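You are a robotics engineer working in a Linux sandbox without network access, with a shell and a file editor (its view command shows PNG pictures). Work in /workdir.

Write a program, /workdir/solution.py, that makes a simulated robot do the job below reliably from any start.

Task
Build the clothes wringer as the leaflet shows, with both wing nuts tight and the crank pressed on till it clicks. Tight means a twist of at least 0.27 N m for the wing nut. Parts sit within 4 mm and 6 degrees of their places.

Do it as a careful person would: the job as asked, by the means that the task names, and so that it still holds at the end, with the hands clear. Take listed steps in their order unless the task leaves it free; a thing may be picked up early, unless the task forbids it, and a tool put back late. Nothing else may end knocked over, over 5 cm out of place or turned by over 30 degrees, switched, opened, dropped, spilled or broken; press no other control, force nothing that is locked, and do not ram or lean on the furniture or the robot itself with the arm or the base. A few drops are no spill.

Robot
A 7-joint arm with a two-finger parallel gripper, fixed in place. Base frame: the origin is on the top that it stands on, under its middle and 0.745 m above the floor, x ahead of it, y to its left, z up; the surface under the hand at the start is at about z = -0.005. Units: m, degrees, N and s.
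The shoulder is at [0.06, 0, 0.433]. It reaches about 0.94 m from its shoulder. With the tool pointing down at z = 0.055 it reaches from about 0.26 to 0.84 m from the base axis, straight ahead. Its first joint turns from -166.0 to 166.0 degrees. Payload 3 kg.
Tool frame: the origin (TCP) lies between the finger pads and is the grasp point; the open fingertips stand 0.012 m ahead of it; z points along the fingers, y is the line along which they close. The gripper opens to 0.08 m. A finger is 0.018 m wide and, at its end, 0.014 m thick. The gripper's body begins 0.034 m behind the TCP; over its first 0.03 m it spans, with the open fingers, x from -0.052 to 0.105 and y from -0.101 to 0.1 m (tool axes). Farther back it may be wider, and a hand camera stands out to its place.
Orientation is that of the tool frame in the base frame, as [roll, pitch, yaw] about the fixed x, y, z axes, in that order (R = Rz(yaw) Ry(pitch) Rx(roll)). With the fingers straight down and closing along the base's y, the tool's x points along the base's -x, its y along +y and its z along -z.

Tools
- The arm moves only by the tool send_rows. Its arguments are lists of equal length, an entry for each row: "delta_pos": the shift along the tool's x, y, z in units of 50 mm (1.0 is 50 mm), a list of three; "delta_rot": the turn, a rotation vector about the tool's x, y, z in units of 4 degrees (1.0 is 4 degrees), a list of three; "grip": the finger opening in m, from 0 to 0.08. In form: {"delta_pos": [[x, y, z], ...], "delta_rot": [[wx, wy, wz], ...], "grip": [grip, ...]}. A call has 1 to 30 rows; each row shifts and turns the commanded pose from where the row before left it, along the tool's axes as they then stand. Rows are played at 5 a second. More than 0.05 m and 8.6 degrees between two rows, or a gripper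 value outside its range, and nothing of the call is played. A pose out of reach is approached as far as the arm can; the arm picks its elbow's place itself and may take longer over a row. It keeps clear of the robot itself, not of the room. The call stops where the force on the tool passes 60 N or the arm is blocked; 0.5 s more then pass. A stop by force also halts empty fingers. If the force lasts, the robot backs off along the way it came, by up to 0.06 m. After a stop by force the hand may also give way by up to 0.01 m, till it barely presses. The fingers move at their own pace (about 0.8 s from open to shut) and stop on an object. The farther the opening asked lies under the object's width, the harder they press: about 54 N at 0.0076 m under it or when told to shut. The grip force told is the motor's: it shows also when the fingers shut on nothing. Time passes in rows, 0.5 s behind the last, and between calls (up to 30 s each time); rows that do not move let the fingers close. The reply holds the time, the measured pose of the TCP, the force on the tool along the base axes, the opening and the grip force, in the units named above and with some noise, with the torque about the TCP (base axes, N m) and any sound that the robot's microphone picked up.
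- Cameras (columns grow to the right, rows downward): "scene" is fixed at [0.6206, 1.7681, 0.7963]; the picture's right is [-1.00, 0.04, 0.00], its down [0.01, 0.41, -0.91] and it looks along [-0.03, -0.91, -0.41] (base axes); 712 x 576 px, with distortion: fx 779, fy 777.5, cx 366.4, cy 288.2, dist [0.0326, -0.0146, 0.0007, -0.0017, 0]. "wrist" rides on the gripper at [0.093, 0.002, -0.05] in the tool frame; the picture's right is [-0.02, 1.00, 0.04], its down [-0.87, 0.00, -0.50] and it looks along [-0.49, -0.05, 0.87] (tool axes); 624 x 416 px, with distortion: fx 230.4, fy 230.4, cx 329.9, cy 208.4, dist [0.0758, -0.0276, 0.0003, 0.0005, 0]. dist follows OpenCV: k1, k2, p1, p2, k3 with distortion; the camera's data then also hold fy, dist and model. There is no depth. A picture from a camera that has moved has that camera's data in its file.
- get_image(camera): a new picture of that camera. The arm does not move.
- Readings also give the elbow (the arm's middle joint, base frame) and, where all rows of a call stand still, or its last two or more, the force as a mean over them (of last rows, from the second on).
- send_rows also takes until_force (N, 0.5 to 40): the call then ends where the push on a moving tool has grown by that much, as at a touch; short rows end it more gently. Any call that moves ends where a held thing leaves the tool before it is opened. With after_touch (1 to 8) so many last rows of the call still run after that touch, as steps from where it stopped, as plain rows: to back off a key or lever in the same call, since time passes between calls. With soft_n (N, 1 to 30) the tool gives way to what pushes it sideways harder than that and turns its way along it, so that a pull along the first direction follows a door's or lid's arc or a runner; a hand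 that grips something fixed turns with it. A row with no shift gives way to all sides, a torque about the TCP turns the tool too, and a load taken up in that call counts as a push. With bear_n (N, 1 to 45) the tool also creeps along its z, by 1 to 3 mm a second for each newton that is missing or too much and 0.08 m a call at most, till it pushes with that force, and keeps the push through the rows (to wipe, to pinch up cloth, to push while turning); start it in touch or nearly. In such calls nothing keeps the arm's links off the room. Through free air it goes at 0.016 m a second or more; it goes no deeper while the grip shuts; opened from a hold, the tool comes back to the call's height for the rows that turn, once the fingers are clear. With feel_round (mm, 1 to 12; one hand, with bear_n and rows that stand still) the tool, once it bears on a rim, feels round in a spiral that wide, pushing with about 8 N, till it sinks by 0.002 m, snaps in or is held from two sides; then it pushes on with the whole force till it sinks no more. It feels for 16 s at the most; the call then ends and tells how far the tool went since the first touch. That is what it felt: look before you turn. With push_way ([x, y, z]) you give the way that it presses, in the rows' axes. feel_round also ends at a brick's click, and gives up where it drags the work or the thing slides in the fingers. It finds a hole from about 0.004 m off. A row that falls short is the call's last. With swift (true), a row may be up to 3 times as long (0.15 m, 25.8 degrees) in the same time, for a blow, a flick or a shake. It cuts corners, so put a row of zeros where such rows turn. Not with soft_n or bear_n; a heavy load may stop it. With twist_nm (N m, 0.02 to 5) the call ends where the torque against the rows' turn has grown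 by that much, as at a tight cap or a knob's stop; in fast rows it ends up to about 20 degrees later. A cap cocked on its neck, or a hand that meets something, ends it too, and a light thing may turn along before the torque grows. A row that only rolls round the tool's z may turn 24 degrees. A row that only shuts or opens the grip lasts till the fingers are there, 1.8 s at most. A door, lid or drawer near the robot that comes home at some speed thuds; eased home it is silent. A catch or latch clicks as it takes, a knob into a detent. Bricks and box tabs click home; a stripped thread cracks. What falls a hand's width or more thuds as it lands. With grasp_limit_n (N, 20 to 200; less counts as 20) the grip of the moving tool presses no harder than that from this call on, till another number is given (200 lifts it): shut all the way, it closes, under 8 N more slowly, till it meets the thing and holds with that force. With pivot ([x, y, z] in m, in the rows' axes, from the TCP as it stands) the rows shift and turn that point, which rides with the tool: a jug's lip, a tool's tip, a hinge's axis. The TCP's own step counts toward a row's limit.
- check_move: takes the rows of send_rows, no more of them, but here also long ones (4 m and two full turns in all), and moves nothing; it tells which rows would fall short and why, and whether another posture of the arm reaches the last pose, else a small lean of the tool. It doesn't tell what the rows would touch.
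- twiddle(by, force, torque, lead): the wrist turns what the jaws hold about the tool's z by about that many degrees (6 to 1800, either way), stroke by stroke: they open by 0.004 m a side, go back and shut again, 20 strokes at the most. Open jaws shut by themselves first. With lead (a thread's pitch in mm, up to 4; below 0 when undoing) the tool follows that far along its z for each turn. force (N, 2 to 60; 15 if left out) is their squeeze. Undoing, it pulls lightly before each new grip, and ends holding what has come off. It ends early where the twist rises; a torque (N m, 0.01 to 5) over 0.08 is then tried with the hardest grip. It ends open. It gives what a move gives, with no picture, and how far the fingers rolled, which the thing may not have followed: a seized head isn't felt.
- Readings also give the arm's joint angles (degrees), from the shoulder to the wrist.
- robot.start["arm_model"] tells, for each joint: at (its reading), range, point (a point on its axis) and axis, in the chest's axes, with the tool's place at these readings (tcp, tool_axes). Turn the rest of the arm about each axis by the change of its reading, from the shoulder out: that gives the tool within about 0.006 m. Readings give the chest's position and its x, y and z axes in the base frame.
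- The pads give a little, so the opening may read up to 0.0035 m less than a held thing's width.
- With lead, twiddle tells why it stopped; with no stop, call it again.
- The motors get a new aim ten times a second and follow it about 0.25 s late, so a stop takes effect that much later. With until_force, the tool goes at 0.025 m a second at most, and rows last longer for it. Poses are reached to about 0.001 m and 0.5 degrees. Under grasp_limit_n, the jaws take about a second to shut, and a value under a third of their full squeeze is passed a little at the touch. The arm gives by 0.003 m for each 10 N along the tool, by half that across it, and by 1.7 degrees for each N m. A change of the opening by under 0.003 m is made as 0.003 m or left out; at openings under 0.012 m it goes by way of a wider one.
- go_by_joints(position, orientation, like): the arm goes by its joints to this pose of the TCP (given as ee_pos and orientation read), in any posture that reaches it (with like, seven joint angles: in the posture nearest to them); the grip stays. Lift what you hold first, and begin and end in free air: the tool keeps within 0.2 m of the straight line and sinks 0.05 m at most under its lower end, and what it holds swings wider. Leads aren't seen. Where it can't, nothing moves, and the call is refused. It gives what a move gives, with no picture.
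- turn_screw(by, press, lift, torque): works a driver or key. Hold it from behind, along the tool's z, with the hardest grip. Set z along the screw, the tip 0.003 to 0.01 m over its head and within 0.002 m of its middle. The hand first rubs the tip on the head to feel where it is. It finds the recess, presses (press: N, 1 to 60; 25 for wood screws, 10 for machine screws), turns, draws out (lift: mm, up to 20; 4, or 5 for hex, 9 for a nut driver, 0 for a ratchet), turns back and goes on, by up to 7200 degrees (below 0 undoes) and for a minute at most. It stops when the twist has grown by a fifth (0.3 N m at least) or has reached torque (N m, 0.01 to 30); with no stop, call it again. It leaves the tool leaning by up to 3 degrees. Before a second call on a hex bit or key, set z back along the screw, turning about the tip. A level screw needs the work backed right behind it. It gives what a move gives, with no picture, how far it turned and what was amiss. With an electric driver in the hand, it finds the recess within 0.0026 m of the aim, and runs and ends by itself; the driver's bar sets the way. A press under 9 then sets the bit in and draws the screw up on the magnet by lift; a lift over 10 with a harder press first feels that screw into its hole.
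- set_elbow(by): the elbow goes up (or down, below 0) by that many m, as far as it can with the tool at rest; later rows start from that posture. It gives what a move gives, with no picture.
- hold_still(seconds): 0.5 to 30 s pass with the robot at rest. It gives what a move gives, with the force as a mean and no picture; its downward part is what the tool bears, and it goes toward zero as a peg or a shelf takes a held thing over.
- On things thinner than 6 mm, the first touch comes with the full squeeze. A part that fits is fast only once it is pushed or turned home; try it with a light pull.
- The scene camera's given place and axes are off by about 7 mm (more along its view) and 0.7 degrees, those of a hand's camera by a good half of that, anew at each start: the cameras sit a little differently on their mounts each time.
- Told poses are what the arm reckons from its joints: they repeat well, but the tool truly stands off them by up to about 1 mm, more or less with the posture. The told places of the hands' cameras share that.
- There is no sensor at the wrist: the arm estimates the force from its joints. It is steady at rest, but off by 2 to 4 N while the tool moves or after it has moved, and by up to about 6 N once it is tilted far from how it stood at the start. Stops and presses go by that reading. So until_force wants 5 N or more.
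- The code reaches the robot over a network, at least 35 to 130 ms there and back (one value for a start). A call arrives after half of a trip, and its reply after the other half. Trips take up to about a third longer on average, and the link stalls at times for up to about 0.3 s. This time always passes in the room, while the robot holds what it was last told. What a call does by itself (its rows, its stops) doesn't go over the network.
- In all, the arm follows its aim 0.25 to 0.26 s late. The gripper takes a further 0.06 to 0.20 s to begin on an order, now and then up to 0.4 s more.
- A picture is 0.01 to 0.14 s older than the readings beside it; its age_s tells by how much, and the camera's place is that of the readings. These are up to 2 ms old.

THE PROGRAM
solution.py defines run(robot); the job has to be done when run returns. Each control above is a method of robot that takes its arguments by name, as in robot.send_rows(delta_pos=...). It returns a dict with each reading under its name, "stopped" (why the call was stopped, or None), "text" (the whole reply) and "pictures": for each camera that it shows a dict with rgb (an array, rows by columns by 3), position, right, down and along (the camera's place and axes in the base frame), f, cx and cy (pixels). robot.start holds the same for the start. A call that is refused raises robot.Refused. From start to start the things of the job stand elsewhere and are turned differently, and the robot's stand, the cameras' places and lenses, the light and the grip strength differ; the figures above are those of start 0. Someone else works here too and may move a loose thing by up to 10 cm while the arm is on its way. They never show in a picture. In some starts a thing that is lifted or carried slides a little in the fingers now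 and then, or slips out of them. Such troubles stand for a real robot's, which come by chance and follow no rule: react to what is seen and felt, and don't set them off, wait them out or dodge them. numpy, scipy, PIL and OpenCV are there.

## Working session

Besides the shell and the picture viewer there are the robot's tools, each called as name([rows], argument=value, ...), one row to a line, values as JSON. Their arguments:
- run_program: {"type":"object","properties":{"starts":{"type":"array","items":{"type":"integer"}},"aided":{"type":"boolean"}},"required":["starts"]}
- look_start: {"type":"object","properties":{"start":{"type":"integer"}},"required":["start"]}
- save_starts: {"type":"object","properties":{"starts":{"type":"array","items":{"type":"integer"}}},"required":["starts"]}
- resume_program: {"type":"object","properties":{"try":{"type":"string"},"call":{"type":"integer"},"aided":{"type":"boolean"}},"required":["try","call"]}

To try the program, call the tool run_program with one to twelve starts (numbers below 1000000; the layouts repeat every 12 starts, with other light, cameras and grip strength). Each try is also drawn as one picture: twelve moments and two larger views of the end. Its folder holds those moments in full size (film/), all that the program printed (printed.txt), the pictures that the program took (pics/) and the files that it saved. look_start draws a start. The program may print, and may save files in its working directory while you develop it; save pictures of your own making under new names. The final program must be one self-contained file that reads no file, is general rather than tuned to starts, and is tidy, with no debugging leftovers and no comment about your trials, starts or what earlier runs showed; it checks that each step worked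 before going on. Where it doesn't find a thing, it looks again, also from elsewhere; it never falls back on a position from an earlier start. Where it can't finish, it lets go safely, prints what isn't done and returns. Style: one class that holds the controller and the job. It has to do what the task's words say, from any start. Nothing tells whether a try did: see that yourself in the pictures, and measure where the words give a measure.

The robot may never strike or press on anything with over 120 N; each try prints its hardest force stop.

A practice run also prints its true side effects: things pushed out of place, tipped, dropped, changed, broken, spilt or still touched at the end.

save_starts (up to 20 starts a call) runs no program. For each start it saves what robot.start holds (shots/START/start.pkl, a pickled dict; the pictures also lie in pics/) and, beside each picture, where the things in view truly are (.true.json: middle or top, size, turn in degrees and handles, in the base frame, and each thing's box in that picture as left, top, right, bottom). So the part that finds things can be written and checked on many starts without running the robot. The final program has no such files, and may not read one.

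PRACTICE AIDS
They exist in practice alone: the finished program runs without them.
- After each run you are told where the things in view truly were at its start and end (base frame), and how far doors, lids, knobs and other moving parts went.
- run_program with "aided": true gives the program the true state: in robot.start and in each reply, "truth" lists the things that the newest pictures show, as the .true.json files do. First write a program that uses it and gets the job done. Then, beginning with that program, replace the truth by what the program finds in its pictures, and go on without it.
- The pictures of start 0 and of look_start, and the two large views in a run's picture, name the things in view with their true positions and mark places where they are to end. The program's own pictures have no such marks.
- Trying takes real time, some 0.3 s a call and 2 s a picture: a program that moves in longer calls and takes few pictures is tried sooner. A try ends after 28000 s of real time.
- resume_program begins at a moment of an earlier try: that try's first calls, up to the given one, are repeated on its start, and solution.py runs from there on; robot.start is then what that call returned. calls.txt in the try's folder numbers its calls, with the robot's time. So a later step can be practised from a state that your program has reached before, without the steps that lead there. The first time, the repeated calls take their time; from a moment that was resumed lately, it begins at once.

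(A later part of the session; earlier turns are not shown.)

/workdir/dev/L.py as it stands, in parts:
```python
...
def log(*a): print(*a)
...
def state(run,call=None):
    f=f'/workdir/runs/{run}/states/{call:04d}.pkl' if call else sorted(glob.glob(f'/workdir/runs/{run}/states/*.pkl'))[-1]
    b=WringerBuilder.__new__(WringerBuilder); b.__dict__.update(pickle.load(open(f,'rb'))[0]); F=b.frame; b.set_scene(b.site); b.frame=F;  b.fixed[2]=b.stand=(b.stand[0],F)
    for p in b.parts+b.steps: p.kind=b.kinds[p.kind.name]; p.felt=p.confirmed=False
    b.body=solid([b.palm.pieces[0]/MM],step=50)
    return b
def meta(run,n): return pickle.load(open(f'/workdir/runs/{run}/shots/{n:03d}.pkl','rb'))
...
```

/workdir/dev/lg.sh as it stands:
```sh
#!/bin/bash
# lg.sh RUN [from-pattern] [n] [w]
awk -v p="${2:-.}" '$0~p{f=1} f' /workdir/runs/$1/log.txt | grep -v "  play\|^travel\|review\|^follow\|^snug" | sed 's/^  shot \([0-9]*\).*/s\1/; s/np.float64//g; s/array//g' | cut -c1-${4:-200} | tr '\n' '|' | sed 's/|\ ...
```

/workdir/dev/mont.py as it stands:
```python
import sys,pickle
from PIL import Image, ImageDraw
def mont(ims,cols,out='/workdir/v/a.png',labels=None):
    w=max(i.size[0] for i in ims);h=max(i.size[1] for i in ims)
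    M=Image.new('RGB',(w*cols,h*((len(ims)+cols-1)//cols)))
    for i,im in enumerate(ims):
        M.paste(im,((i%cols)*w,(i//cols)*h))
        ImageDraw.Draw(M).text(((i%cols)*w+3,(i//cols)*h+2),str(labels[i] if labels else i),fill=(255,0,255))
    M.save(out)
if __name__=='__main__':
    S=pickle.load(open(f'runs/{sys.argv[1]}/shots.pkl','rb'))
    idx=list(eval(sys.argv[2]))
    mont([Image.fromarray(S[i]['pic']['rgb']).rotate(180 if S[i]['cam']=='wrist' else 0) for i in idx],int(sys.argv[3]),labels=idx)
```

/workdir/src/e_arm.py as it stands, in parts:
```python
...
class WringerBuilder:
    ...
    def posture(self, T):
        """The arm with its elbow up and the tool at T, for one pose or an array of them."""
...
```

```bash
cd /workdir && sec(){ bash dev/lg.sh 047_start$1 "CHECK $2 " 300 ${4:-170} | awk '/CHECK/{n++} n<2' | grep -v "^hold" | tail -${3:-30}; }; echo "### 84 bar"; sec 84 9 26; echo "### 91 bar"; sec 91 9 26; echo "### 95 guide"; sec 95 15 32; grep -n "def nearest_rest" -A12 src/*.py; grep -n "def resting" -A8 src/*.py;  grep -n "def nut_shape" -A12 src/*.py
```

```text
### 84 bar
DRAG bar [-30. -52.   0.]|s93|s94|s95|s96
SEEK bar 4 [((0.83), ([-442.4, -110.8,   -4.2]))]|s97|s98|s99
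EXAMINE bar 3
inspect bar 0.86 (0.66, 0.82, 0.04) moved [ 0.1 -0.1 -0.3] 0.3 TRUE[ 0.6 -0.8 -0.5] tilt 7
NO PLAN bar
DRAG bar [-52. -30.   0.]|s100|s101|s102|s103
SEEK bar 4 [((0.83), ([-442.5, -110.6,   -4.4])), ((0.43), ([ -52.3, -215.8,   42.6]))]|s104|s105|s106
EXAMINE bar 3
inspect bar 0.86 (0.66, 0.82, 0.04) moved [0. 0. 0.] 0.0 TRUE[ 0.6 -0.6 -0.4] tilt 7
NO PLAN bar
DRAG bar [-52. -30.   0.]|s107|s108|s109|s110
SEEK bar 4 [((0.84), ([-442.5, -110.8,   -4.5])), ((0.46), ([ -57.2, -217.5,   41.4]))]|s111|s112|s113
EXAMINE bar 3
inspect bar 0.86 (0.67, 0.82, 0.05) moved [-0.   0.  -0.1] 0.5 TRUE[ 0.6 -0.7 -0.6] tilt 7
NO PLAN bar
DRAG bar [-52. -30.   0.]|s114|s115|s116|s117
SEEK bar 4 [((0.84), ([-442.5, -110.6,   -4.5])), ((0.46), ([ -62.5, -215.5,   43.2])), ((0.35), ([-608.1,  -56.9,   18.9]))]|s118|s119|s120
EXAMINE bar 3
inspect bar 0.85 (0.66, 0.82, 0.05) moved [0.  0.2 0.1] 0.7 TRUE[ 0.7 -0.7 -0.5] tilt 7
NO PLAN bar
DRAG bar [-52. -30.   0.]|s121|s122|s123|s124
SEEK bar 4 [((0.84), ([-442.4, -110.6,   -4.3])), ((0.4), ([-609.9,  -57.2,   20. ]))]|s125|s126|s127
EXAMINE bar 3
inspect bar 0.86 (0.67, 0.81, 0.05) moved [0.1 0.2 0. ] 0.5 TRUE[ 0.7 -0.8 -0.3] tilt 7
NO PLAN bar
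FAILED bar
### 91 bar
DRAG bar [ 0. 30.  0.]|s109|s110|s111|s112
SEEK bar 4 [((0.86), ([-443.4,   -7.2,   -3.1])), ((0.86), ([-443.4,   -7.2,   -3.1])), ((0.56), ([-301.1, -281.9,   13.2]))]|s113|s114|s115
EXAMINE bar 3
inspect bar 0.83 (0.65, 0.73, 0.03) moved [-0.2  0.3  0.2] 0.9 TRUE[ 0.4 -0.6  1. ] tilt 3
NO PLAN bar
DRAG bar [ 0. 30.  0.]|s116|s117|s118|s119
SEEK bar 4 [((0.86), ([-444.2,   -7.3,   -2.7])), ((0.86), ([-444.2,   -7.3,   -2.7])), ((0.56), ([-301.4, -281.2,   13.7]))]|s120|s121|s122
EXAMINE bar 3
inspect bar 0.83 (0.65, 0.73, 0.03) moved [ 0.2 -0.  -0.7] 0.3 TRUE[0.2 0.1 0.4] tilt 3
NO PLAN bar
DRAG bar [ 0. 30.  0.]|s123|s124|s125|s126
SEEK bar 4 [((0.85), ([-444.7,   -7.7,   -3.2])), ((0.85), ([-444.6,   -7.7,   -3.2])), ((0.54), ([-373.7, -281.2,   13.5]))]|s127|s128|s129
EXAMINE bar 3
inspect bar 0.83 (0.65, 0.73, 0.03) moved [-0.   0.1 -0. ] 0.6 TRUE[0.8 0.  0.7] tilt 3
NO PLAN bar
DRAG bar [ 0. 30.  0.]|s130|s131|s132|s133
SEEK bar 4 [((0.85), ([-444.7,   -7.7,   -3.1])), ((0.85), ([-444.7,   -7.7,   -3.1])), ((0.53), ([-373.5, -282.9,   12.1]))]|s134|s135|s136
EXAMINE bar 3
inspect bar 0.84 (0.66, 0.74, 0.02) moved [ 0.1  0.1 -0.1] 0.4 TRUE[ 0.7 -0.   0.7] tilt 3
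NO PLAN bar
DRAG bar [ 0. 30.  0.]|s137|s138|s139|s140
SEEK bar 4 [((0.85), ([-445.2,   -8. ,   -3.3])), ((0.85), ([-445.2,   -8. ,   -3.3])), ((0.56), ([-301.5, -280.6,   14.2]))]|s141|s142|s143
EXAMINE bar 3
inspect bar 0.83 (0.65, 0.74, 0.03) moved [ 0.1  0.3 -0.1] 0.4 TRUE[ 0.5 -0.3  0.4] tilt 3
NO PLAN bar
FAILED bar
### 95 guide
SEEK guide 0 []
NO PLAN guide
SHORT ['out of reach, approached as far as the arm can: row 1 (row 1: joint 5, 6, 7 at its end (1 is at the shoulder); short by 0.012 m and 1.0 degrees)']
SHORT ['out of reach, approached as far as the arm can: row 1 (row 1: joint 5, 6, 7 at its end (1 is at the shoulder); short by 0.024 m and 1.0 degrees)']
SHORT ['out of reach, approached as far as the arm can: row 2 (row 2: joint 5, 6, 7 at its end (1 is at the shoulder); short by 0.026 m and 7.0 degrees)']
SHORT ['out of reach, approached as far as the arm can: row 5 (row 5: joint 5, 6 at its end (1 is at the shoulder); short by 0.035 m and 2.0 degrees)']
SHORT ['out of reach, approached as far as the arm can: row 2 (row 2: joint 5, 6 at its end (1 is at the shoulder); short by 0.021 m and 3.0 degrees)']
SHORT ['out of reach, approached as far as the arm can: row 2 (row 2: joint 5, 6 at its end (1 is at the shoulder); short by 0.034 m and 2.0 degrees)']
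SHORT ['out of reach, approached as far as the arm can: row 5 (row 5: joint 5, 6 at its end (1 is at the shoulder); short by 0.026 m and 2.0 degrees)']
SHORT ['out of reach, approached as far as the arm can: row 2 (row 2: joint 5, 6, 7 at its end (1 is at the shoulder); short by 0.008 m and 6.0 degrees)']
SHORT ['out of reach, approached as far as the arm can: row 2 (row 2: joint 5, 6, 7 at its end (1 is at the shoulder); short by 0.004 m and 7.0 degrees)']
SHORT ['out of reach, approached as far as the arm can: row 1 (row 1: joint 5, 6, 7 at its end (1 is at the shoulder); short by 0.003 m and 2.0 degrees)']
SHORT ['out of reach, approached as far as the arm can: row 2 (row 2: joint 5, 6, 7 at its end (1 is at the shoulder); short by 0.006 m and 7.0 degrees)']
SHORT ['out of reach, approached as far as the arm can: row 2 (row 2: joint 5, 6, 7 at its end (1 is at the shoulder); short by 0.001 m and 6.0 degrees)']
SEEK guide 0 []
NO PLAN guide
SHORT ['out of reach, approached as far as the arm can: row 1 (row 1: joint 5, 6, 7 at its end (1 is at the shoulder); short by 0.024 m and 1.0 degrees)']
SHORT ['out of reach, approached as far as the arm can: row 1 (row 1: joint 5, 6, 7 at its end (1 is at the shoulder); short by 0.019 m and 0.0 degrees)']
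SHORT ['out of reach, approached as far as the arm can: row 1 (row 1: joint 5, 6, 7 at its end (1 is at the shoulder); short by 0.009 m and 0.0 degrees)']
SHORT ['out of reach, approached as far as the arm can: row 2 (row 2: joint 5, 6, 7 at its end (1 is at the shoulder); short by 0.02 m and 7.0 degrees)']
SHORT ['out of reach, approached as far as the arm can: row 3 (row 3: joint 5, 6 at its end (1 is at the shoulder); short by 0.022 m and 2.0 degrees)']
SHORT ['out of reach, approached as far as the arm can: row 2 (row 2: joint 5, 6 at its end (1 is at the shoulder); short by 0.024 m and 4.0 degrees)']
SHORT ['out of reach, approached as far as the arm can: row 2 (row 2: joint 5, 6 at its end (1 is at the shoulder); short by 0.032 m and 2.0 degrees)']
SHORT ['out of reach, approached as far as the arm can: row 3 (row 3: joint 5, 6 at its end (1 is at the shoulder); short by 0.019 m and 2.0 degrees)']
SHORT ['out of reach, approached as far as the arm can: row 2 (row 2: joint 5, 6, 7 at its end (1 is at the shoulder); short by 0.012 m and 6.0 degrees)']
SHORT ['out of reach, approached as far as the arm can: row 2 (row 2: joint 5, 6, 7 at its end (1 is at the shoulder); short by 0.0 m and 6.0 degrees)']
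SHORT ['out of reach, approached as far as the arm can: row 1 (row 1: joint 5, 6, 7 at its end (1 is at the shoulder); short by 0.004 m and 2.0 degrees)']
SHORT ['out of reach, approached as far as the arm can: row 1 (row 1: joint 5, 6, 7 at its end (1 is at the shoulder); short by 0.003 m and 3.0 degrees)']
SHORT ['out of reach, approached as far as the arm can: row 2 (row 2: joint 5, 6, 7 at its end (1 is at the shoulder); short by 0.003 m and 7.0 degrees)']
SEEK guide 0 []
NO PLAN guide
FAILED guide
src/d_find.py:82:def nearest_rest(kind, T):
src/d_find.py-83-    """The direction that would point down if the part lay in the rest that is nearest to its pose."""
src/d_find.py-84-    downs = [down for down, _ in kind.rests]
src/d_find.py-85-    if kind.tube or "roller" in kind.name:
src/d_find.py-86-        downs = [unit(-T[2, :3] * (np.abs(down) if down[2] else 1 - EZ)) for down in downs]
src/d_find.py-87-    return T[:3, :3] @ max(downs + [down * [-1, -1, 1] for down in downs], key=lambda down: -T[2, :3] @ down)
src/d_find.py-88-
src/d_find.py-89-
src/d_find.py-90-def sight_frame(view):
src/d_find.py-91-    """The rough pose of the frame, the green thing on the table, in one view; None if it doesn't show."""
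src/d_find.py-92-    s = solid(*frame_shape(), step=5)
src/d_find.py-93-    r, g, b = np.moveaxis(np.log(cv2.GaussianBlur(view.rgb.astype(np.float32), (0, 0), 1) + 8), 2, 0)
src/d_find.py-94-    eye, places = view.T[:3, 3], []
src/d_find.py:62:def resting(s, down):
src/d_find.py-63-    """The pose of a solid that lies over the origin with the given direction down."""
src/d_find.py-64-    T = swing(down, -EZ)
src/d_find.py-65-    return shift(-np.r_[apply(T, s.middle)[:2], apply(T, s.corners)[:, 2].min()]) @ T
src/d_find.py-66-
src/d_find.py-67-
src/d_find.py-68-def rough_poses(kind, place, views, others, reach, floors):
src/d_find.py-69-    """Scored poses, best first, of a part that rests near a place on one of the floors (heights)."""
src/d_find.py-70-    s, found = kind.solid, []
src/b_shapes.py:72:def nut_shape():
src/b_shapes.py-73-    wing = [(6.86, 2.54), (16.82, 8.75), (18.87, 19.9), (11.72, 20.66), (6.86, 12.05)]
src/b_shapes.py-74-    hub, holes = tube_shape(7.46, 4.1, 12.54)
src/b_shapes.py-75-    return hub + [np.array([[s * x, y, z] for x, z in wing for y in (-1.45, 1.45)]) for s in SIDES], holes
src/b_shapes.py-76-
src/b_shapes.py-77-
src/b_shapes.py-78-def shelf_shape():
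src/b_shapes.py-79-    holes = [(circle(4.2, z, s * PIN_X, 0, 12), n) for s in SIDES for z, n in ((8.4, EZ), (0, -EZ))]
src/b_shapes.py-80-    return [box(-87.9, 87.9, -17.15, 17.15, 0, 8.4)], holes
src/b_shapes.py-81-
src/b_shapes.py-82-
src/b_shapes.py-83-def crank_shape():
src/b_shapes.py-84-    return ([rod(9.7, 0, 18.9), box(6, 44, -6.1, 6.1, 8.6, 18.9), rod(8.37, 18.9, 63.8, 37)],
```

```bash
cd /workdir && cat src/e_arm.py; grep -n -m3 "SHORT" runs/047_start95/log.txt | cut -c1-250; n=$(grep -n -m1 "SHORT" runs/047_start95/log.txt | cut -d: -f1); sed -n "$((n-25)),$((n+12))p" runs/047_start95/log.txt | cut -c1-220
```

```text
# Stances for looking over the table: x, y, z (mm, frame axes), the camera's heading and its added dip (degrees).
SURVEY = [(-110, -10, 220, 200, 25), (-290, -60, 200, 200, 0), (-320, -70, 220, 270, 5), (-20, -40, 220, 270, 10),
          (-70, -20, 220, 360, -10), (180, -130, 215, 380, 25), (360, -150, 140, 360, 15), (360, 30, 140, 360, 15),
          (400, -60, 140, 270, 15), (240, 20, 150, 270, 15), (250, -170, 140, 270, 15), (370, -130, 140, 200, 15),
          (300, 20, 150, 190, 15)]
LOOKOUT = 0.28  # the height from which the frame is looked for
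HEIGHTS = (0.05, 0.08, 0.11, 0.15, 0.19, 0.22, 0.25, 0.28, 0.32)  # at which the tool may cross the table


class WringerBuilder:
    """The arm's controller and the job."""

    def __init__(self, robot):
        self.robot = robot
        self.reply = self.tool = self.joints = self.opening = None
        self.parts, self.steps, self.shunned, self.mirages = [], [], [], []
        self.held = self.hold = self.width = self.frame = self.site = None
        self.heard, self.askew = "", False
        self.note(robot.start)
        self.aim, self.grip = self.tool, min(self.opening, 0.08)
        model = robot.start["arm_model"]
        joints = np.array(model["point"]) + robot.start["chest position"]
        self.shoulder = joints[1]
        self.upper_arm, self.forearm = norm(joints[3] - joints[1]), norm(joints[4] - joints[3])
        wrist = np.array(model["tool_axes"]) @ (np.array(model["point"][4]) - model["tcp"])
        self.wrist_aside, self.wrist_back = norm(wrist[:2]), -wrist[2]
        self.forearm_bend = np.radians(angle(joints[4] - joints[3], model["axis"][4]))
        self.roll_middle = np.mean(model["range"][6])
        self.mount = inverse(self.tool) @ make_view(robot.start["pictures"]["wrist"]).told
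        self.lens = np.eye(4)
        self.grey = np.log(np.full(3, 128, np.float32))
        self.finger, self.palm = solid(*finger_shape(), step=3), solid(*palm_shape(self.mount[:3, 3]), step=12)
        self.wrist, self.body = solid(*wrist_shape(), step=20), solid([self.palm.pieces[0] / MM], step=50)
        self.scale = 1.0

    # ------------------------------------------------------------ the arm

    def note(self, reply):
        self.reply = reply
        self.tool = pose(Rotation.from_euler("xyz", reply["orientation"], degrees=True).as_matrix(), reply["ee_pos"])
        self.joints, self.opening = np.array(reply["joint angles"]), reply["opening"]
        self.heard += "".join(line for line in reply["text"].splitlines() if line.startswith("heard"))

    def grip_holds(self):
        """Tells whether the fingers hold their part as they did; if not, notes whether it has fallen or only turned."""
        gone = "left the tool" in (self.reply["stopped"] or "")
        if not gone and abs(self.opening - self.width) < min(4 * MM, self.width / 2):
            return True
        self.note(self.robot.hold_still(seconds=1.0))
        log("DROPPED" if self.opening < 0.7 * MM else "ASKEW", self.held.kind.name, self.opening, self.width)  # DEV
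        self.width, self.askew = self.opening, True
        if self.opening < 0.7 * MM:
            self.lose_fallen(self.held)
            self.held = None
        return False

    def posture(self, T):
        """The arm with its elbow up and the tool at T, for one pose or an array of them."""
        x, z = T[..., :3, 0], T[..., :3, 2]
        knuckle = T[..., :3, 3] - z * self.wrist_back - self.shoulder
        inward = unit(z * dot(knuckle, z)[..., None] - knuckle)
        span = knuckle + inward * self.wrist_aside
        length, out = np.sqrt(dot(span, span)), unit(span * [1, 1, 0])
        cosine = (length ** 2 + self.forearm ** 2 - self.upper_arm ** 2) / (2 * length * self.forearm)
        dip = (np.arccos(np.clip(cosine, -1, 1)) - np.arcsin(span[..., 2] / length) + self.forearm_bend)[..., None]
        axis, level = out * np.cos(dip) - EZ * np.sin(dip), np.cross(EZ, out)
        roll = np.degrees(np.arctan2(dot(np.cross(inward, x), z), dot(inward, x))) - self.roll_middle
        return Record(wrist=span + self.shoulder, axis=axis, roll=(roll + 180) % 360 - 180,
                      bend=np.degrees(np.arcsin(dot(np.cross(axis, z), level))), aside=dot(z, level),
                      spare=self.upper_arm + self.forearm - length)

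    def lean_and_heading(self, T):
        """A tool pose as a lean from straight down and a heading, counted the way that the last joint can turn."""
        lean = swing(-EZ, T[:3, 2])
        x = lean[:3, :3].T @ T[:3, 0]
        heading = np.degrees(np.arctan2(-x[1], -x[0]))
        out = T[:3, 3] - T[:3, 2] * self.wrist_back - self.shoulder
        near = np.degrees(np.arctan2(out[1], out[0])) - self.posture(T).roll - self.roll_middle
        return rotvec(lean), (heading - near + 180) % 360 - 180 + near

    def between(self, A, B, step, swivel):
        """Tool poses from A to B, at most step metres and swivel degrees apart, easing in and out."""
        (lean_a, heading_a), (lean_b, heading_b) = self.lean_and_heading(A), self.lean_and_heading(B)
        sweep = abs(heading_b - heading_a) + np.degrees(norm(lean_b - lean_a))
        count = max(1, int(np.ceil(max(norm(B[:3, 3] - A[:3, 3]) / step, sweep / swivel))))
        pace = np.ones(count) if count < 3 else np.r_[0.4, np.ones(count), 0.4]
        return [pose(rotation(lean_a + (lean_b - lean_a) * u), A[:3, 3] + (B[:3, 3] - A[:3, 3]) * u)
                @ turn(EZ, heading_a + (heading_b - heading_a) * u) @ turn(EY, 180)
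                for u in np.cumsum(pace) / pace.sum()]

    def play(self, poses, **options):
        """Sends the tool through the poses, one row each; tells whether all of them were played without mishap."""
        for first in range(0, len(poses), 30):
            batch = [rounded(T) for T in poses[first:first + 30]]
            rows = [inverse(a) @ b for a, b in zip([rounded(self.aim)] + batch, batch)]
            shifts = [(row[:3, 3] / 0.05).round(7).tolist() for row in rows]
            turns = [(np.degrees(rotvec(row)) / 4).round(7).tolist() for row in rows]
            grips = [float(self.grip)] * len(rows)
            try:
                self.note(self.robot.send_rows(delta_pos=shifts, delta_rot=turns, grip=grips, **options))
            except self.robot.Refused:
                log("Refused", traceback.format_exc()[-300:])  # DEV
                return False
            self.aim = batch[-1]
            log("  play", len(rows), options or "", "at", self.where(), "err", (self.tool[:3, 3] - self.aim[:3, 3]) / MM, round(turn_between(self.tool, self.aim), 2), self.reply["ft_force"], "open", self.opening, "q", self.joints.round().tolist(), self.reply["stopped"] or "")  # DEV
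            short = (self.reply["stopped"] or "out of reach" in self.reply["text"]
                     or norm((self.tool - self.aim)[:3, 3]) > 0.03)
            log("SHORT", [l for l in self.reply["text"].splitlines() if "reach" in l]) if short and not self.reply["stopped"] else 0  # DEV
            if self.held and not self.grip_holds() or short:
                self.aim = self.tool
                return False
        return True

    def move(self, *goals, step=0.04, swivel=8.0, rest=0):
        """Moves through free air by way of the given poses; tells whether the tool arrived."""
        poses = []
        for a, b in zip((self.aim,) + goals, goals):
            poses += self.between(a, b, step, swivel)
        self.play(poses + poses[-1:] * rest)
        miss = inverse(self.aim) @ self.tool
        share = 1.0 if norm(miss[:3, 3]) > 2 * MM or turn_between(miss, np.eye(4)) > 1 else 0.2 * (len(poses) > 3)
        self.aim = self.aim @ pose(rotation(rotvec(miss) * share), miss[:3, 3] * share)
        return norm(self.tool[:3, 3] - goals[-1][:3, 3]) < 6 * MM and turn_between(self.tool, goals[-1]) < 3

    def steer(self, goal, step=0.004, rest=1, **options):
        """A short move that also makes up for what the tool now stands off its aim."""
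        return self.play((poses := self.between(self.aim, goal @ inverse(self.tool) @ self.aim, step, 3.0))
                         + poses[-1:] * rest, **options)

    def feel(self, goal, force, step=0.004):
        """Steers to a pose until something stands in the way; gives the distance that is left."""
        left, held = np.inf, self.held
        while not self.steer(goal, step, until_force=force) and self.held is held:
            before, left = left, norm((self.tool - goal)[:3, 3])
            if left < 1.5 * MM or left > before - MM:
                break
        return norm((self.tool - goal)[:3, 3])

    def set_grip(self, opening, **options):
        self.grip = float(np.clip(opening, 0, 0.08))
        self.play([self.aim] * 2, **options)

    def picture(self):
        """A new view from the hand's camera, which also tells the tool's pose more finely than the readings."""
        picture = self.robot.get_image(camera="wrist")["pictures"]["wrist"]
        view = make_view(picture)
        view.T, view.tool, view.opening = view.told @ self.lens, view.told @ inverse(self.mount), self.opening
        self.balance(view)
        view.id = keep_shot(picture, self)  # DEV
        return view

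    def stance(self, x, y, z, heading, pitch=0.0):
        """A tool pose over the board's point (mm): the camera looks along heading, and further down by pitch."""
        return self.site @ at_mm(x, y, z) @ turn(EZ, heading) @ turn(EY, 180 + pitch)
1399:SHORT ["out of reach, approached as far as the arm can: row 30 (row 30: the arm would meet the robot's body; short by 0.0 m and 3.0 degrees)"]
1412:SHORT ["out of reach, approached as far as the arm can: row 10 (row 10: the arm would meet the robot's body; short by 0.004 m and 5.0 degrees)"]
1417:SHORT ['out of reach, approached as far as the arm can: row 8 (row 8: joint 7 at its end (1 is at the shoulder); short by 0.004 m and 4.0 degrees)']
  review block 3 0.36
  review block 2 0.64
  review washer 3 0.75
  review washer 2 0.79
  review spring 3 0.61
  review spring 3 0.61
SEEK guide 12 [(np.float64(0.4), array([322.9,  27.2,  22.7])), (np.float64(0.33), array([608.1,   7.9,   0.1]))]
plan guide moves 1 cost 15.2 at [339.4  14.3  14.5] up [-0.9  0.2  0.4] l12 h146 > l60 h45 drop 0 w21 G[-8.7  0.  18.8] 
travel [279.1  57.7  87.3] [157, 94] False
  play 11  at [279.3  58.1  87.5] err [-0.4 -0.3  0.1] 0.23 [1.0, -0.7, 1.5] open 0.0325 q [84.0, 28.0, -16.0, 148.0, 56.0, 9.0, 83.0] 
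  shot 230 call 671 real 2195 cpu 295 sim 1361.0
travel [332.2  29.   63.8] [94, 71] False
  play 3  at [333.1  29.4  63.6] err [-0.9  0.2 -0.2] 0.16 [0.7, -1.1, 0.5] open 0.0325 q [80.0, 37.0, -4.0, 131.0, 121.0, -1.0, 24.0] 
  shot 231 call 673 real 2197 cpu 295 sim 1362.8
  review shelf 1 0.83
  review fork 1 0.82
  review fork 2 0.78
  review crank 1 0.65
  review nut 1 0.67
  review block 2 0.41
  review washer 1 0.74
inspect guide 0.37 (0.23, 0.45, 0.15) moved [ 0.  -0.  -1.5] 6.3 TRUE[-1.5 -2.9  1.9] tilt 44
  play 30  at [332.9  28.   60.6] err [-0.1  1.4 -0.2] 0.32 [-1.3, -0.8, 0.7] open 0.0325 q [104.0, 40.0, -26.0, 135.0, 115.0, 13.0, -46.0] 
  play 30  at [332.9  28.1  58.1] err [-0.2  1.5  0.4] 0.16 [-0.3, 0.2, 1.8] open 0.0325 q [125.0, 50.0, -43.0, 137.0, 116.0, 27.0, -125.0] 
  play 30  at [332.3  27.   54.8] err [0.9 2.3 0.2] 3.09 [1.2, -0.1, 0.8] open 0.0325 q [129.0, 54.0, -47.0, 138.0, 119.0, 31.0, -209.0] 
SHORT ["out of reach, approached as far as the arm can: row 30 (row 30: the arm would meet the robot's body; short by 0.0 m and 3.0 degrees)"]
  play 30 {'until_force': 9} at [332.3  27.   54.8] err [-2.1  1.  21.9] 83.01 [1.0, 0.0, 0.9] open 0.0325 q [129.0, 54.0, -47.0, 138.0, 119.0, 31.0, -209.0] 
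  play 6 {'until_force': 9} at [332.3  27.   54.8] err [-2.4  1.2 25.2] 95.43 [1.1, 0.1, 0.9] open 0.0325 q [129.0, 54.0, -47.0, 138.0, 119.0, 31.0, -209.0] 
  play 30 {'until_force': 9} at [331.9  27.4  46.1] err [-5.8 -1.5 24.8] 95.28 [-0.8, -1.0, 0.7] open 0.0325 q [109.0, 45.0, -30.0, 134.0, 123.0, 17.0, -138.0] 
  play 30 {'until_force': 9} at [331.4  27.6  37.1] err [-9.1 -4.2 24.2] 95.33 [-0.7, 0.4, 0.5] open 0.0325 q [85.0, 42.0, -11.0, 128.0, 140.0, 6.0, -78.0] 
  play 30 {'until_force': 9} at [329.8  27.8  29. ] err [-11.6  -7.5  24.5] 95.68 [1.1, 0.6, 2.6] open 0.033 q [82.0, 43.0, -9.0, 126.0, 147.0, 5.0, 1.0] 
  play 2 {'until_force': 9} at [329.7  27.6  28.5] err [-11.4  -7.4  24.1] 95.58 [1.0, -0.3, 2.9] open 0.033 q [81.0, 43.0, -9.0, 126.0, 147.0, 6.0, 2.0] 
  play 2 {'grasp_limit_n': 200} at [329.6  27.4  29.5] err [-11.2  -7.3  25.1] 95.58 [2.5, 1.3, 4.3] open 0.0205 q [81.0, 43.0, -9.0, 126.0, 147.0, 6.0, 2.0] 
took guide width 20.6 20.5 [-0.1  0.6  3.1] 29.9
  play 6  at [322.2  33.9  51.7] err [ -8.8 -16.8  22.2] 95.58 [1.5, 0.1, -2.4] open 0.0205 q [80.0, 38.0, -8.0, 129.0, 145.0, 4.0, 2.0] 
READY guide 185
travel [277.5  -0.5  92.3] [61, 99] False
  play 17  at [303.4  69.1  84.2] err [-61.  -42.4  -8.2] 69.11 [0.4, 2.4, 0.6] open 0.0205 q [128.0, 44.0, -47.0, 149.0, 164.0, 31.0, 42.0] 
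```

```bash
cd /workdir && cat dev/L.py; grep -c SHORT runs/047_start*/log.txt runs/044_start*/log.txt 2>/dev/null | tr '\n' ' '
```

```text
import sys,pickle,glob,json,time,os
sys.path.insert(0,'/workdir/dev')
from mont import mont, Image
for _f in sorted(glob.glob('/workdir/src/*.py')): exec(compile(open(_f).read(),_f,'exec')) if not os.path.basename(_f)[0] in 'efghijk' else None
exec(compile(''.join(open(_f).read() for _f in sorted(glob.glob('/workdir/src/[e-k]_*.py'))),'cls','exec'))
np.set_printoptions(precision=2,suppress=True,linewidth=220)
def log(*a): print(*a)
def shot(run,n):
    d=pickle.load(open(f'/workdir/runs/{run}/shots/{n:03d}.pkl','rb')); p=d['pic']; p['rgb']=cv2.imdecode(p['rgb'],1)
    v=make_view(p); v.tool=v.told@inverse(d['mount']); v.T=v.told@d['lens']; v.opening=d['opening']; v.mount=d['mount']; v.id=n; v.q=d['q']; v.lens=d['lens']
    return v
def shots(run): return [shot(run,i+1) for i in range(len(glob.glob(f'/workdir/runs/{run}/shots/*.pkl')))]
def truth(k):
    return json.load(open(glob.glob(f'/workdir/shots/{k}/pics/*scene.true.json')[0]))
def overlay(v,items,zoom=1,centre=None,rad=None,size=300,colour=(255,0,255),gamma=.8,occl=True):
    if centre is None:
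        h,w=v.rgb.shape[:2]; M=np.array([[-zoom,0,(w-1)*zoom],[0,-zoom,(h-1)*zoom]],float); sz=(int(w*zoom),int(h*zoom))
    else:
        uv=project(v,centre); r=rad*v.f/max(.02,(centre-v.T[:3,3])@v.T[:3,2]); z=size/(2*r); M=np.array([[-z,0,size/2+uv[0]*z],[0,-z,size/2+uv[1]*z]]); sz=(size,size)
    im=cv2.warpAffine(v.rgb,M,sz,flags=cv2.INTER_CUBIC); im=(255*(im/255.)**gamma).astype(np.uint8)
    for i,(s,T) in enumerate(items):
        _,px,n=outline(s,T,v,[o for j,o in enumerate(items) if j!=i] if occl else ())
        for p,q in zip(px@M[:,:2].T+M[:,2],n):
            t=np.array([-q[1],q[0]])*1.0; cv2.line(im,tuple(((p-t)*16).astype(int)),tuple(((p+t)*16).astype(int)),colour,1,cv2.LINE_AA,4)
    return Image.fromarray(im)
def load7(k):
    V=shots(f'007_start{k}'); F,sc,lens=pickle.load(open('/workdir/dev/cal007.pkl','rb'))[k]
    for v in V: v.T=v.told@lens; v.lens=lens
    return V,F,sc
K7=[0,1,3,4,5,6,7,8,9,10,11]

def ortho(V,F,z,x0=-560,x1=560,y0=-300,y1=260,res=1.25,ticks=True):
    X,Y=np.meshgrid(np.arange(x0,x1,res),np.arange(y1,y0,-res)); P=apply(F,np.stack([X,Y,np.full_like(X,z)],-1)*MM); A=[]
    for v in V:
        px=project(v,P); a=sample(v.rgb,px).astype(np.float32); d=P-v.T[:3,3]; a[~in_sight(v,px)|(np.linalg.norm(d,axis=-1)>-2*d[...,2])]=np.nan; A.append(a)
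    A=np.sort(np.array(A),0); n=(~np.isnan(A)).sum(0); im=np.nan_to_num(np.take_along_axis(A,(np.maximum(n-1,0)//2)[None],0)[0]).astype(np.uint8).copy()
    if ticks:
      for x in range(-500,600,100):
        for y in range(-300,500,100): cv2.drawMarker(im,(int((x-x0)/res),int((y1-y)/res)),(255,0,0),0,6)
    return Image.fromarray(im)
def fitdims(build,P,free,inst,sigmas=(3,2,1.5,1,.7,.6,.6),posew=.3,step=2):
    for sg in sigmas:
        pc,ho=build(Record(**P)); c0=np.vstack(pc+[h for h,_ in ho]); D=[]
        for k in free:
            a,b=build(Record(**{**P,k:P[k]+.01})); D.append((np.vstack(a+[h for h,_ in b])-c0)/.01*MM)
        n=len(free)+6*len(inst); Js=[];Pl=[];Tr=[]
        for i,o in enumerate(inst):
            s=o.s=solid(pc,ho,step=step,scale=o.scale); f,g,sh=s.src; o.mid=apply(o.T,s.middle)
            for v in o.views:
                seen=outline(s,o.T,v,getattr(o,'others',()))
                if not len(seen[0]): continue
                idx=v.index[v.kept]; e=edge_terms(v,*seen,sg); J=np.zeros((len(idx),n))
                for k,d in enumerate(D): J[:,k]=(((d[f]*(1-sh)+d[g]*sh)[idx]@o.T[:3,:3].T*o.scale)*e.gain).sum(1)
                b=len(free)+6*i; J[:,b:b+3]=e.gain*MM; J[:,b+3:b+6]=np.cross(e.points-o.mid,e.gain)*.01
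                Js.append(J);Pl.append(e.place);Tr.append(e.trust)
        J=np.vstack(Js);Pl=np.vstack(Pl);Tr=np.vstack(Tr);x=np.zeros(n)
        reg=np.ones(n)*posew; reg[:len(free)]=max(1,20*(sg-1)**2)
        for it in range(6):
            w,r=match_steps(Pl,Tr,J@x,sg); x=np.linalg.solve((J.T*w)@J+np.diag(reg),J.T@(w*r))
        for k,name in enumerate(free): P[name]=P[name]+float(x[k])
        for i,o in enumerate(inst):
            b=len(free)+6*i; o.T=shift(x[b:b+3]*MM)@about(o.mid,pose(rotation(x[b+3:b+6]*.01),0))@o.T
    print('w',w.mean().round(3),'rms',np.sqrt((w*(r-J@x)**2).sum()/w.sum()).round(3),{k:round(P[k],2) for k in free})
    for o in inst: o.s=solid(*build(Record(**P)),step=step,scale=o.scale)
    return P

NM={'drip pan':'pan','top bar':'bar','feed shelf':'shelf','bearing fork':'fork','pressure block':'block','cloth guide':'guide'}
def nm(t): return NM.get(t['name'],t['name'].split()[-1] if 'roller' not in t['name'] else t['name'])
def builder7(k):
    V,F,sc=load7(k); b=WringerBuilder(Record(start=pickle.load(open(f'/workdir/runs/007_start{k}/info.pkl','rb'))['start'])); b.scale,b.lens=sc,V[0].lens; b.set_scene(F); b.steps=b.seats()
    for v in V: b.balance(v)
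    return b,V
def why(b,T,opening,things):
    a=b.posture(T); r=[]
    if not np.isfinite(b.strain(T)): r.append(f'arm(b{a.bend:.0f},s{a.spare/MM:.0f})')
    names=['table','board','frame','rests','robot','back']+[next(p.kind.name for p in b.parts if p.T is t[1]) for t in things[6:]]
    for n,piece,least in zip('PFF',b.hand(T,opening),(2.5,.4,.4)):
        for m,t in zip(names,things):
            g=gap(piece,t,.005)/MM
            if g<least: r.append(f'{n}:{m}{g:.1f}')
    return ','.join(r[:3]) or 'OK'
def whypick(b,p,most=10):
    R=[]
    for g in p.kind.grasps:
        for T in lookalikes(p.kind,p.T):
            H=T@g.G; l=angle(H[:3,2],-EZ)
            if l<60 and (abs(H[2,1])<.3 or p.kind.name in('bar','block','crank')): R.append(f'w{g.width/MM:.0f}l{l*np.sign(H[2,0]):.0f} '+why(b,H,g.width+.006,b.obstacles(p)))
    print(p.kind.name,apply(inverse(b.frame),p.T[:3,3])/MM,'down',-p.T[2,:3],' | '.join(sorted(R,key=len)[:most]))
def state(run,call=None):
    f=f'/workdir/runs/{run}/states/{call:04d}.pkl' if call else sorted(glob.glob(f'/workdir/runs/{run}/states/*.pkl'))[-1]
    b=WringerBuilder.__new__(WringerBuilder); b.__dict__.update(pickle.load(open(f,'rb'))[0]); F=b.frame; b.set_scene(b.site); b.frame=F;  b.fixed[2]=b.stand=(b.stand[0],F)
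    for p in b.parts+b.steps: p.kind=b.kinds[p.kind.name]; p.felt=p.confirmed=False
    b.body=solid([b.palm.pieces[0]/MM],step=50)
    return b
def meta(run,n): return pickle.load(open(f'/workdir/runs/{run}/shots/{n:03d}.pkl','rb'))
def at_shot(run,n,b=None):
    b=b or state(run); d=meta(run,n); b.frame=d['frame']; b.fixed[2]=b.stand=(b.stand[0],b.frame); b.tool=b.aim=d['tool']; b.opening=b.grip=d['opening']; b.hold=d['hold']; b.held=None; b.mirages=[]; b.shunned=[]
    for p,(nme,T,st) in zip(b.parts,d['parts']): p.T=T; p.seat=st or None; p.near=None
    if d['held']: b.held=b.parts[d['heldi']] if 'heldi' in d else [p for p in b.parts if p.kind.name==d['held'] and not p.seat][0]
    return b
def views(b,run,ids):
    V=[shot(run,i) for i in ids]
    for v in V: v.T=v.told@b.lens; b.balance(v)
    return V
def first(run): return state(run,int(sorted(os.listdir(f'/workdir/runs/{run}/states'))[0][:4]))
def nsurvey(run): return open(f'/workdir/runs/{run}/log.txt').read().split('== CHECK')[0].count('  shot')
exec('def describe'+open('/workdir/dev/devlib.py').read().split('def describe')[1].split('def show')[0])
def pics(run):
    """(call, time, picture) of a final-build run"""
    C=[l.split() for l in open(f'/workdir/runs/{run}/calls.txt') if 'get_image' in l]
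    P=sorted(glob.glob(f'/workdir/runs/{run}/pics/*wrist.png'),key=lambda f:int(f.split('/')[-1].split('_')[0]))[1:]
    return [(int(c[0]),float(c[1]),p) for c,p in zip(C,P)]
def fview(b,p,opening=.08):
    v=make_view({**json.load(open(p[:-3]+'json')),'rgb':np.array(Image.open(p).convert('RGB'))}); v.T,v.tool,v.opening,v.id=v.told@b.lens,v.told@inverse(b.mount),opening,0; b.balance(v); return v
def rebuild(run):
    b=WringerBuilder(Record(start=pickle.load(open(f'/workdir/shots/{run.split("start")[1]}/start.pkl','rb')))); P=pics(run)
    b.approach_frame=lambda a:fview(b,P[0][2]); b.look_from=lambda s:[fview(b,p[2]) for p in P[1:14]]
    V=b.find_frame(0); b.steps=b.seats(); b.parts=[Record(kind=k,T=None,seat=None,near=None,felt=False,confirmed=False) for k in b.kinds.values() for _ in range(k.count)]
    return b,V,P
def true_error(*a): return ''
def show(*a): pass
runs/047_start84/log.txt:0 runs/047_start85/log.txt:0 runs/047_start86/log.txt:0 runs/047_start87/log.txt:0 runs/047_start88/log.txt:0 runs/047_start89/log.txt:0 runs/047_start90/log.txt:0 runs/047_start91/log.txt:0 runs/047_start92/log.txt:0 runs/047_start93/log.txt:0 runs/047_start94/log.txt:0 runs/047_start95/log.txt:45 runs/044_start60/log.txt:0 runs/044_start61/log.txt:0 runs/044_start62/log.txt:0 runs/044_start63/log.txt:0 runs/044_start64/log.txt:0 runs/044_start65/log.txt:0 runs/044_start66/log.txt:0 runs/044_start67/log.txt:0 runs/044_start68/log.txt:0 runs/044_start69/log.txt:0 runs/044_start70/log.txt:0 runs/044_start71/log.txt:45 
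```

```bash
cd /workdir && n=$(grep -n -m1 "SHORT" runs/044_start71/log.txt | cut -d: -f1); sed -n "$((n-14)),$((n+14))p" runs/044_start71/log.txt | cut -c1-220; grep -l SHORT runs/0[234]*/log.txt | xargs grep -c SHORT; sed -n 1413,1440p runs/047_start95/log.txt | cut -c1-200
```

```text
  play 14  at [330.1  67.4 124.9] err [-0.2  0.2  0.2] 0.29 [-0.1, 0.4, 0.6] open 0.08 q [68.0, 17.0, -2.0, 155.0, 5.0, 8.0, 86.0] 
  shot 60 call 213 real 1029 cpu 119 sim 426.5
  review guide 3 0.95
  review nut 3 0.74
  review spring 1 0.6
SEEK block 4 [(np.float64(0.64), array([371.8, 155.8,  -9.6]))]
plan block moves 1 cost 11.3 at [371.8 155.8  -9.6] up [ 0. -0.  1.] l31 h20 > l31 h270 drop 8 w23 G[  0.  -15.   15.8] 
travel [434.3 178.1  34.2] [131, 110] False
  play 30  at [434.2 178.4 103.1] err [ 0.  -0.2  0.4] 0.11 [0.3, 2.1, -0.9] open 0.0358 q [105.0, 20.0, -11.0, 154.0, -57.0, 31.0, -15.0] 
  play 3  at [434.4 178.5  33.9] err [-0.3 -0.3 -0.3] 0.09 [0.3, 1.1, -0.2] open 0.0358 q [108.0, 35.0, -14.0, 147.0, -64.0, 24.0, -5.0] 
  shot 61 call 216 real 1044 cpu 124 sim 439.6
travel [385.8 160.8  45.1] [80, 112] False
  play 4  at [385.5 161.3 104.9] err [ 0.1 -0.5 -0.2] 0.13 [-0.7, 1.1, -0.2] open 0.0358 q [102.0, 19.0, -17.0, 156.0, -66.0, 27.0, -14.0] 
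  play 18 {'until_force': 10} at [386.3 160.7  56.9] err [-0.1 -0.1 11.6] 0.21 [0.0, 1.7, -0.1] open 0.0358 q [104.0, 30.0, -19.0, 151.0, -72.0, 22.0, -6.0] 
SHORT ["out of reach, approached as far as the arm can: row 15 (row 15: the arm would meet the robot's body; short by 0.004 m and 0.0 degrees)"]
  play 6 {'until_force': 10} at [386.3 160.6  57. ] err [-0.2  0.5 11.9] 0.09 [0.0, 1.7, -0.1] open 0.0358 q [104.0, 30.0, -19.0, 151.0, -72.0, 22.0, -6.0] 
SHORT ["out of reach, approached as far as the arm can: row 2 (row 2: the arm would meet the robot's body; short by 0.003 m and 0.0 degrees)"]
  review nut 1 0.63
inspect block 0.69 (0.53, 0.61, 0.0) moved [-0.6 -0.2 -0.2] 0.4 TRUE[ 0.6  0.3 -1.2] tilt 0
plan block moves 1 cost 11.3 at [372.1 156.3  -9.8] up [-0. -0.  1.] l31 h200 > l31 h270 drop 8 w23 G[  0.  -15.   15.8] 
travel [358.  151.2  94.9] [99, 190] False
  play 30  at [360.9 152.4 172.7] err [-0.1 -0.1 -0.3] 0.24 [0.4, 0.4, -0.1] open 0.0358 q [3.0, 2.0, 65.0, 164.0, 52.0, 28.0, 14.0] 
  play 7  at [358.3 151.8 123.9] err [-0.6 -0.2 -1. ] 0.28 [-0.4, 0.9, -0.6] open 0.0358 q [8.0, 22.0, 52.0, 161.0, 41.0, 19.0, 33.0] 
  play 11 {'until_force': 10} at [357.4 150.9  94.9] err [ 0.2 -0.3 -0.8] 0.0 [1.2, 0.4, 0.7] open 0.0358 q [12.0, 30.0, 46.0, 159.0, 38.0, 13.0, 32.0] 
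  shot 62 call 223 real 1057 cpu 125 sim 457.7
travel [358.  151.2  44.9] [132, 132] False
  play 3  at [357.6 151.8 124.4] err [ 0.  -0.6 -0.5] 0.27 [-0.1, -0.6, -1.1] open 0.0358 q [8.0, 22.0, 52.0, 161.0, 41.0, 19.0, 33.0] 
  play 23 {'until_force': 10} at [357.8 151.3  64. ] err [ 0.1 -0.8 18.6] 0.53 [0.0, 0.6, -0.3] open 0.0358 q [15.0, 37.0, 41.0, 156.0, 36.0, 8.0, 31.0] 
SHORT ["out of reach, approached as far as the arm can: row 18 (row 18: the arm would meet the robot's body; short by 0.004 m and 0.0 degrees)"]
runs/031_start38/log.txt:1
runs/044_start71/log.txt:45
runs/047_start95/log.txt:45
INJECT [303, 69, 84]
DROPPED guide 0.0 0.0205
travel [303.4  66.3 124.4] [91, 131] False
  play 10  at [303.5  66.9 116.7] err [-0.5 -0.4 -7.7] 7.35 [-0.3, 0.7, -0.1] open 0.08 q [110.0, 27.0, -34.0, 149.0, 84.0, 12.0, 119.0] 
SHORT ['out of reach, approached as far as the arm can: row 8 (row 8: joint 7 at its end (1 is at the shoulder); short by 0.004 m and 4.0 degrees)']
travel [303.4  66.3 124.4] [124, 131] False
  play 17  at [302.8  66.7 116.3] err [ 0.2 -0.7 -8.1] 101.8 [-0.5, -1.4, -0.3] open 0.08 q [125.0, 34.0, -48.0, 149.0, 90.0, 22.0, 119.0] 
SHORT ['out of reach, approached as far as the arm can: row 2 (row 2: joint 7 at its end (1 is at the shoulder); short by 0.001 m and 7.0 degrees)']
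travel [303.4  66.3 124.4] [123, 131] False
  play 27  at [302.7  66.2 117. ] err [ 0.6 -0.3 -7.4] 179.82 [-1.8, -0.9, 0.7] open 0.08 q [118.0, 30.0, -41.0, 149.0, 89.0, 17.0, 119.0] 
SHORT ['out of reach, approached as far as the arm can: row 2 (row 2: joint 7 at its end (1 is at the shoulder); short by 0.001 m and 7.0 degrees)']
travel [303.4  66.3 124.4] [124, 131] False
  play 30  at [302.1  67.7 115.1] err [ 0.1 -1.9 -8.2] 142.92 [-0.5, 1.0, 0.5] open 0.08 q [110.0, 28.0, -34.0, 149.0, 90.0, 13.0, 118.0] 
SHORT ['out of reach, approached as far as the arm can: row 2 (row 2: joint 7 at its end (1 is at the shoulder); short by 0.002 m and 8.0 degrees)']
SEEK guide 0 []
travel [-92.5  20.3 220. ] [190, 227] False
  play 30  at [300.5  67.9 125.2] err [-267.4  141.7  -85.9] 169.3 [0.7, -0.6, 0.8] open 0.08 q [118.0, 28.0, -41.0, 150.0, 91.0, 15.0, 119.0] 
SHORT ['out of reach, approached as far as the arm can: row 1 (row 1: joint 7 at its end (1 is at the shoulder); short by 0.023 m and 1.0 degrees)']
travel [-272.5  -29.7  200. ] [190, 207] False
  play 30  at [300.2  67.3 135.2] err [-425.9  200.7  -61.3] 159.36 [-0.9, -0.4, 0.1] open 0.08 q [123.0, 28.0, -47.0, 151.0, 90.0, 17.0, 120.0] 
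SHORT ['out of reach, approached as far as the arm can: row 1 (row 1: joint 7 at its end (1 is at the shoulder); short by 0.019 m and 1.0 degrees)']
travel [-302.5  -39.7  220. ] [190, 227] False
  play 29  at [298.6  67.8 146.1] err [-554.9  255.1  -73.7] 178.11 [-0.4, 0.2, -0.3] open 0.08 q [127.0, 27.0, -51.0, 152.0, 91.0, 18.0, 119.0] 
SHORT ['out of reach, approached as far as the arm can: row 1 (row 1: joint 7 at its end (1 is at the shoulder); short by 0.013 m and 1.0 degrees)']
travel [ -2.5  -9.7 220. ] [153, 250] False
  play 29  at [284.8  62.6 150.1] err [-277.2  104.8  -69.8] 170.84 [0.6, -0.6, -0.1] open 0.08 q [87.0, 17.0, -15.0, 152.0, 88.0, 3.0, 119.0] 
SHORT ['out of reach, approached as far as the arm can: row 3 (row 3: joint 7 at its end (1 is at the shoulder); short by 0.013 m and 8.0 degrees)']
travel [-52.5  10.3 220. ] [157, 227] False
```

```bash
cd /workdir && cat > dev/e1.py <<'E'
exec(open('/workdir/dev/L.py').read())
import pickle
st=pickle.load(open('/workdir/shots/100/start.pkl','rb')); print(st['arm_model']['range'], st['joint angles'])
R=[]
for run in ['047_start95','047_start86','044_start71','044_start60','047_start84']:
    b=state(run)
    for i in range(1,len(glob.glob(f'/workdir/runs/{run}/shots/*.pkl'))+1):
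        d=meta(run,i); q=d['q']; a=b.posture(d['tool'])
        R.append((a.roll,q[6]+q[4]*np.cos(np.radians(q[5]))-b.roll_middle,q[6]-b.roll_middle,a.bend,*q))
R=np.array(R); e=R[:,0]-R[:,1]; print(np.percentile(e,[0,1,10,50,90,99,100])); print(np.percentile(R[:,0]-R[:,2],[0,1,10,50,90,99,100]))
print(R[np.argsort(-abs(e))[:15]].round()); print(R[np.argsort(-abs(R[:,8]))[:10]].round())
E
python dev/e1.py
```

```text
[[-164.0, 164.0], [-99.0, 99.0], [-164.0, 164.0], [6.0, 174.0], [-164.0, 164.0], [-33.0, 179.0], [-209.0, 119.0]] [54.8, -1.3, 1.2, 130.6, 0.0, 50.6, 56.0]
[-22.5  -14.11  -7.61  -0.22   7.77  14.54  22.65]
[-67.7  -50.53 -25.94   3.38  26.9   46.19 108.8 ]
[[  43.   20.   18.   74.   65.   54.  -29.  114.   32.   85.  -27.]
 [ 152.  174.  130.   32.  -14.   83.  -35.   51.   73.   52.   85.]
 [ 100.  118.   36.   -6.   69.   33.  -25.  148.   85.   13.   -9.]
 [ -39.  -57.   25.   -7.   67.   21.   -4.  156.  -82.    6.  -20.]
 [  72.   54.   46.   65.   30.   43.  -48.  103.   40.   78.    1.]
 [ -18.  -36.   43.   -5.   91.   31.   -9.  150.  -80.   12.   -2.]
 [ -27.  -10.  -46.   27.  -12.   74.   -8.   58.   45.   38.  -91.]
 [  66.   50.   40.   64.   30.   40.  -51.  110.   38.   75.   -5.]
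 [ 113.  129.   58.    2.   82.   45.  -31.  134.   77.   22.   13.]
 [ -21.   -5.  -37.   33.   -8.   75.  -11.   50.   43.   43.  -82.]
 [ -69.  -85.  -20.    1.  -10.   46.   46.  157.  -68.   16.  -64.]
 [-140. -155.  -84.   -3.   25.   31.   16.  147.  -72.    9. -129.]
 [ -70.  -86.  -22.    2.  -11.   45.   46.  157.  -66.   15.  -68.]
 [ -63.  -78.  -26.   11.   54.   54.    5.  100.  -57.   24.  -71.]
 [  -4.   11.   49.    8.   49.   47.   38.  143.  -90.   65.    4.]]
[[ 178.  191.   70.  -18.   80.   37.   -4.  131.  121.   -1.   24.]
 [ -27.  -40.   41.  -22.   76.   36.   -6.  140. -106.   40.   -4.]
 [ 118.  130.   58.  -14.   49.   41.   -4.  129.  100.   45.   13.]
 [  -4.   11.   49.    8.   49.   47.   38.  143.  -90.   65.    4.]
 [ 100.  118.   36.   -6.   69.   33.  -25.  148.   85.   13.   -9.]
 [ -26.  -39.   26.   -3.   63.   44.  -10.  123.  -82.   38.  -18.]
 [ -39.  -57.   25.   -7.   67.   21.   -4.  156.  -82.    6.  -20.]
 [ -18.  -36.   43.   -5.   91.   31.   -9.  150.  -80.   12.   -2.]
 [ 113.  129.   58.    2.   82.   45.  -31.  134.   77.   22.   13.]
 [  -8.  -22.   44.    3.   94.   34.   -5.  146.  -75.   28.   -1.]]
```

```bash
cd /workdir; cat dev/ed.py; grep -n "^def " src/a_geom.py | cut -c1-100 | tr '\n' ' '; grep -n "180) % 360" src/*.py | cut -c1-150; cat > dev/e1.py <<'E'
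exec(open('/workdir/dev/L.py').read())
R=[]
for run in [os.path.basename(r) for r in glob.glob('/workdir/runs/04[247]_start*')]:
    try: b=state(run)
    except Exception: continue
    for l in open(f'/workdir/runs/{run}/log.txt'):
        if l.startswith('  play'):
            q=eval(l.split(' q ')[1].split(']')[0]+']'); R.append((q[6]+q[4]*np.cos(np.radians(q[5]))-b.roll_middle,q[6]-b.roll_middle,q[4],int(run.split('start')[1])))
R=np.array(R); R=R[R[:,3]!=95]
print(len(R),[(t,(abs(R[:,0])>t).sum(),(abs(R[:,1])>t).sum()) for t in (120,140,150,160,170,180)]); print(R[abs(R[:,0])>160])
E
python dev/e1.py
```

```text
def sub(p,a,b,new):
    p='/workdir/'+p; s=open(p).read(); i=s.index(a); j=s.index(b,i) if b else len(s); open(p,'w').write(s[:i]+new+s[j:])
def rep(p,*pairs):
    p='/workdir/'+p; s=open(p).read()
    for a,b in zip(pairs[::2],pairs[1::2]):
        assert a in s,(p,a); s=s.replace(a,b)
    open(p,'w').write(s)
23:def unit(v): 28:def norm(v): 32:def dot(a, b): 36:def cross(a, b): 40:def rotation(vector): 44:def rotvec(matrix): 48:def pose(axes, place): 54:def shift(vector): 58:def raised(T, height): 62:def at_mm(x, y, z): 66:def turn(axis, degrees): 70:def inverse(T): 74:def apply(T, points): 78:def about(point, T): 83:def angle(a, b): 87:def turn_between(A, B): 91:def rounded(T): 96:def swing(a, b): 104:def box(x0, x1, y0, y1, z0, z1): 108:def circle(radius, z, x=0.0, y=0.0, sides=20): 114:def rod(radius, z0, z1, x=0.0, y=0.0, sides=20): 118:def solid(pieces, holes=(), step=2.5, scale=1.0): 154:def distance(s, points): 160:def gap(a, b, limit): 174:def hidden(s, points, eye, slack=0.3 * MM): 186:def edges_seen(s, eye): src/e_arm.py:70:        return Record(wrist=span + self.shoulder, axis=axis, roll=(roll + 180) % 360 - 180,
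src/e_arm.py:81:        return rotvec(lean), (heading - near + 180) % 360 - 180 + near
17402 [(120, np.int64(2281), np.int64(1065)), (140, np.int64(960), np.int64(409)), (150, np.int64(569), np.int64(189)), (160, np.int64(277), np.int64(65)), (170, np.int64(96), np.int64(0)), (180, np.int64(14), np.int64(0))]
[[-172.9  -141.    -53.     61.  ]
 [-166.12 -130.    -52.     61.  ]
 [-168.62 -127.    -56.     61.  ]
 ...
 [ 178.26  148.     32.     68.  ]
 [ 178.26  148.     32.     68.  ]
 [ 176.01  148.     30.     68.  ]]
```

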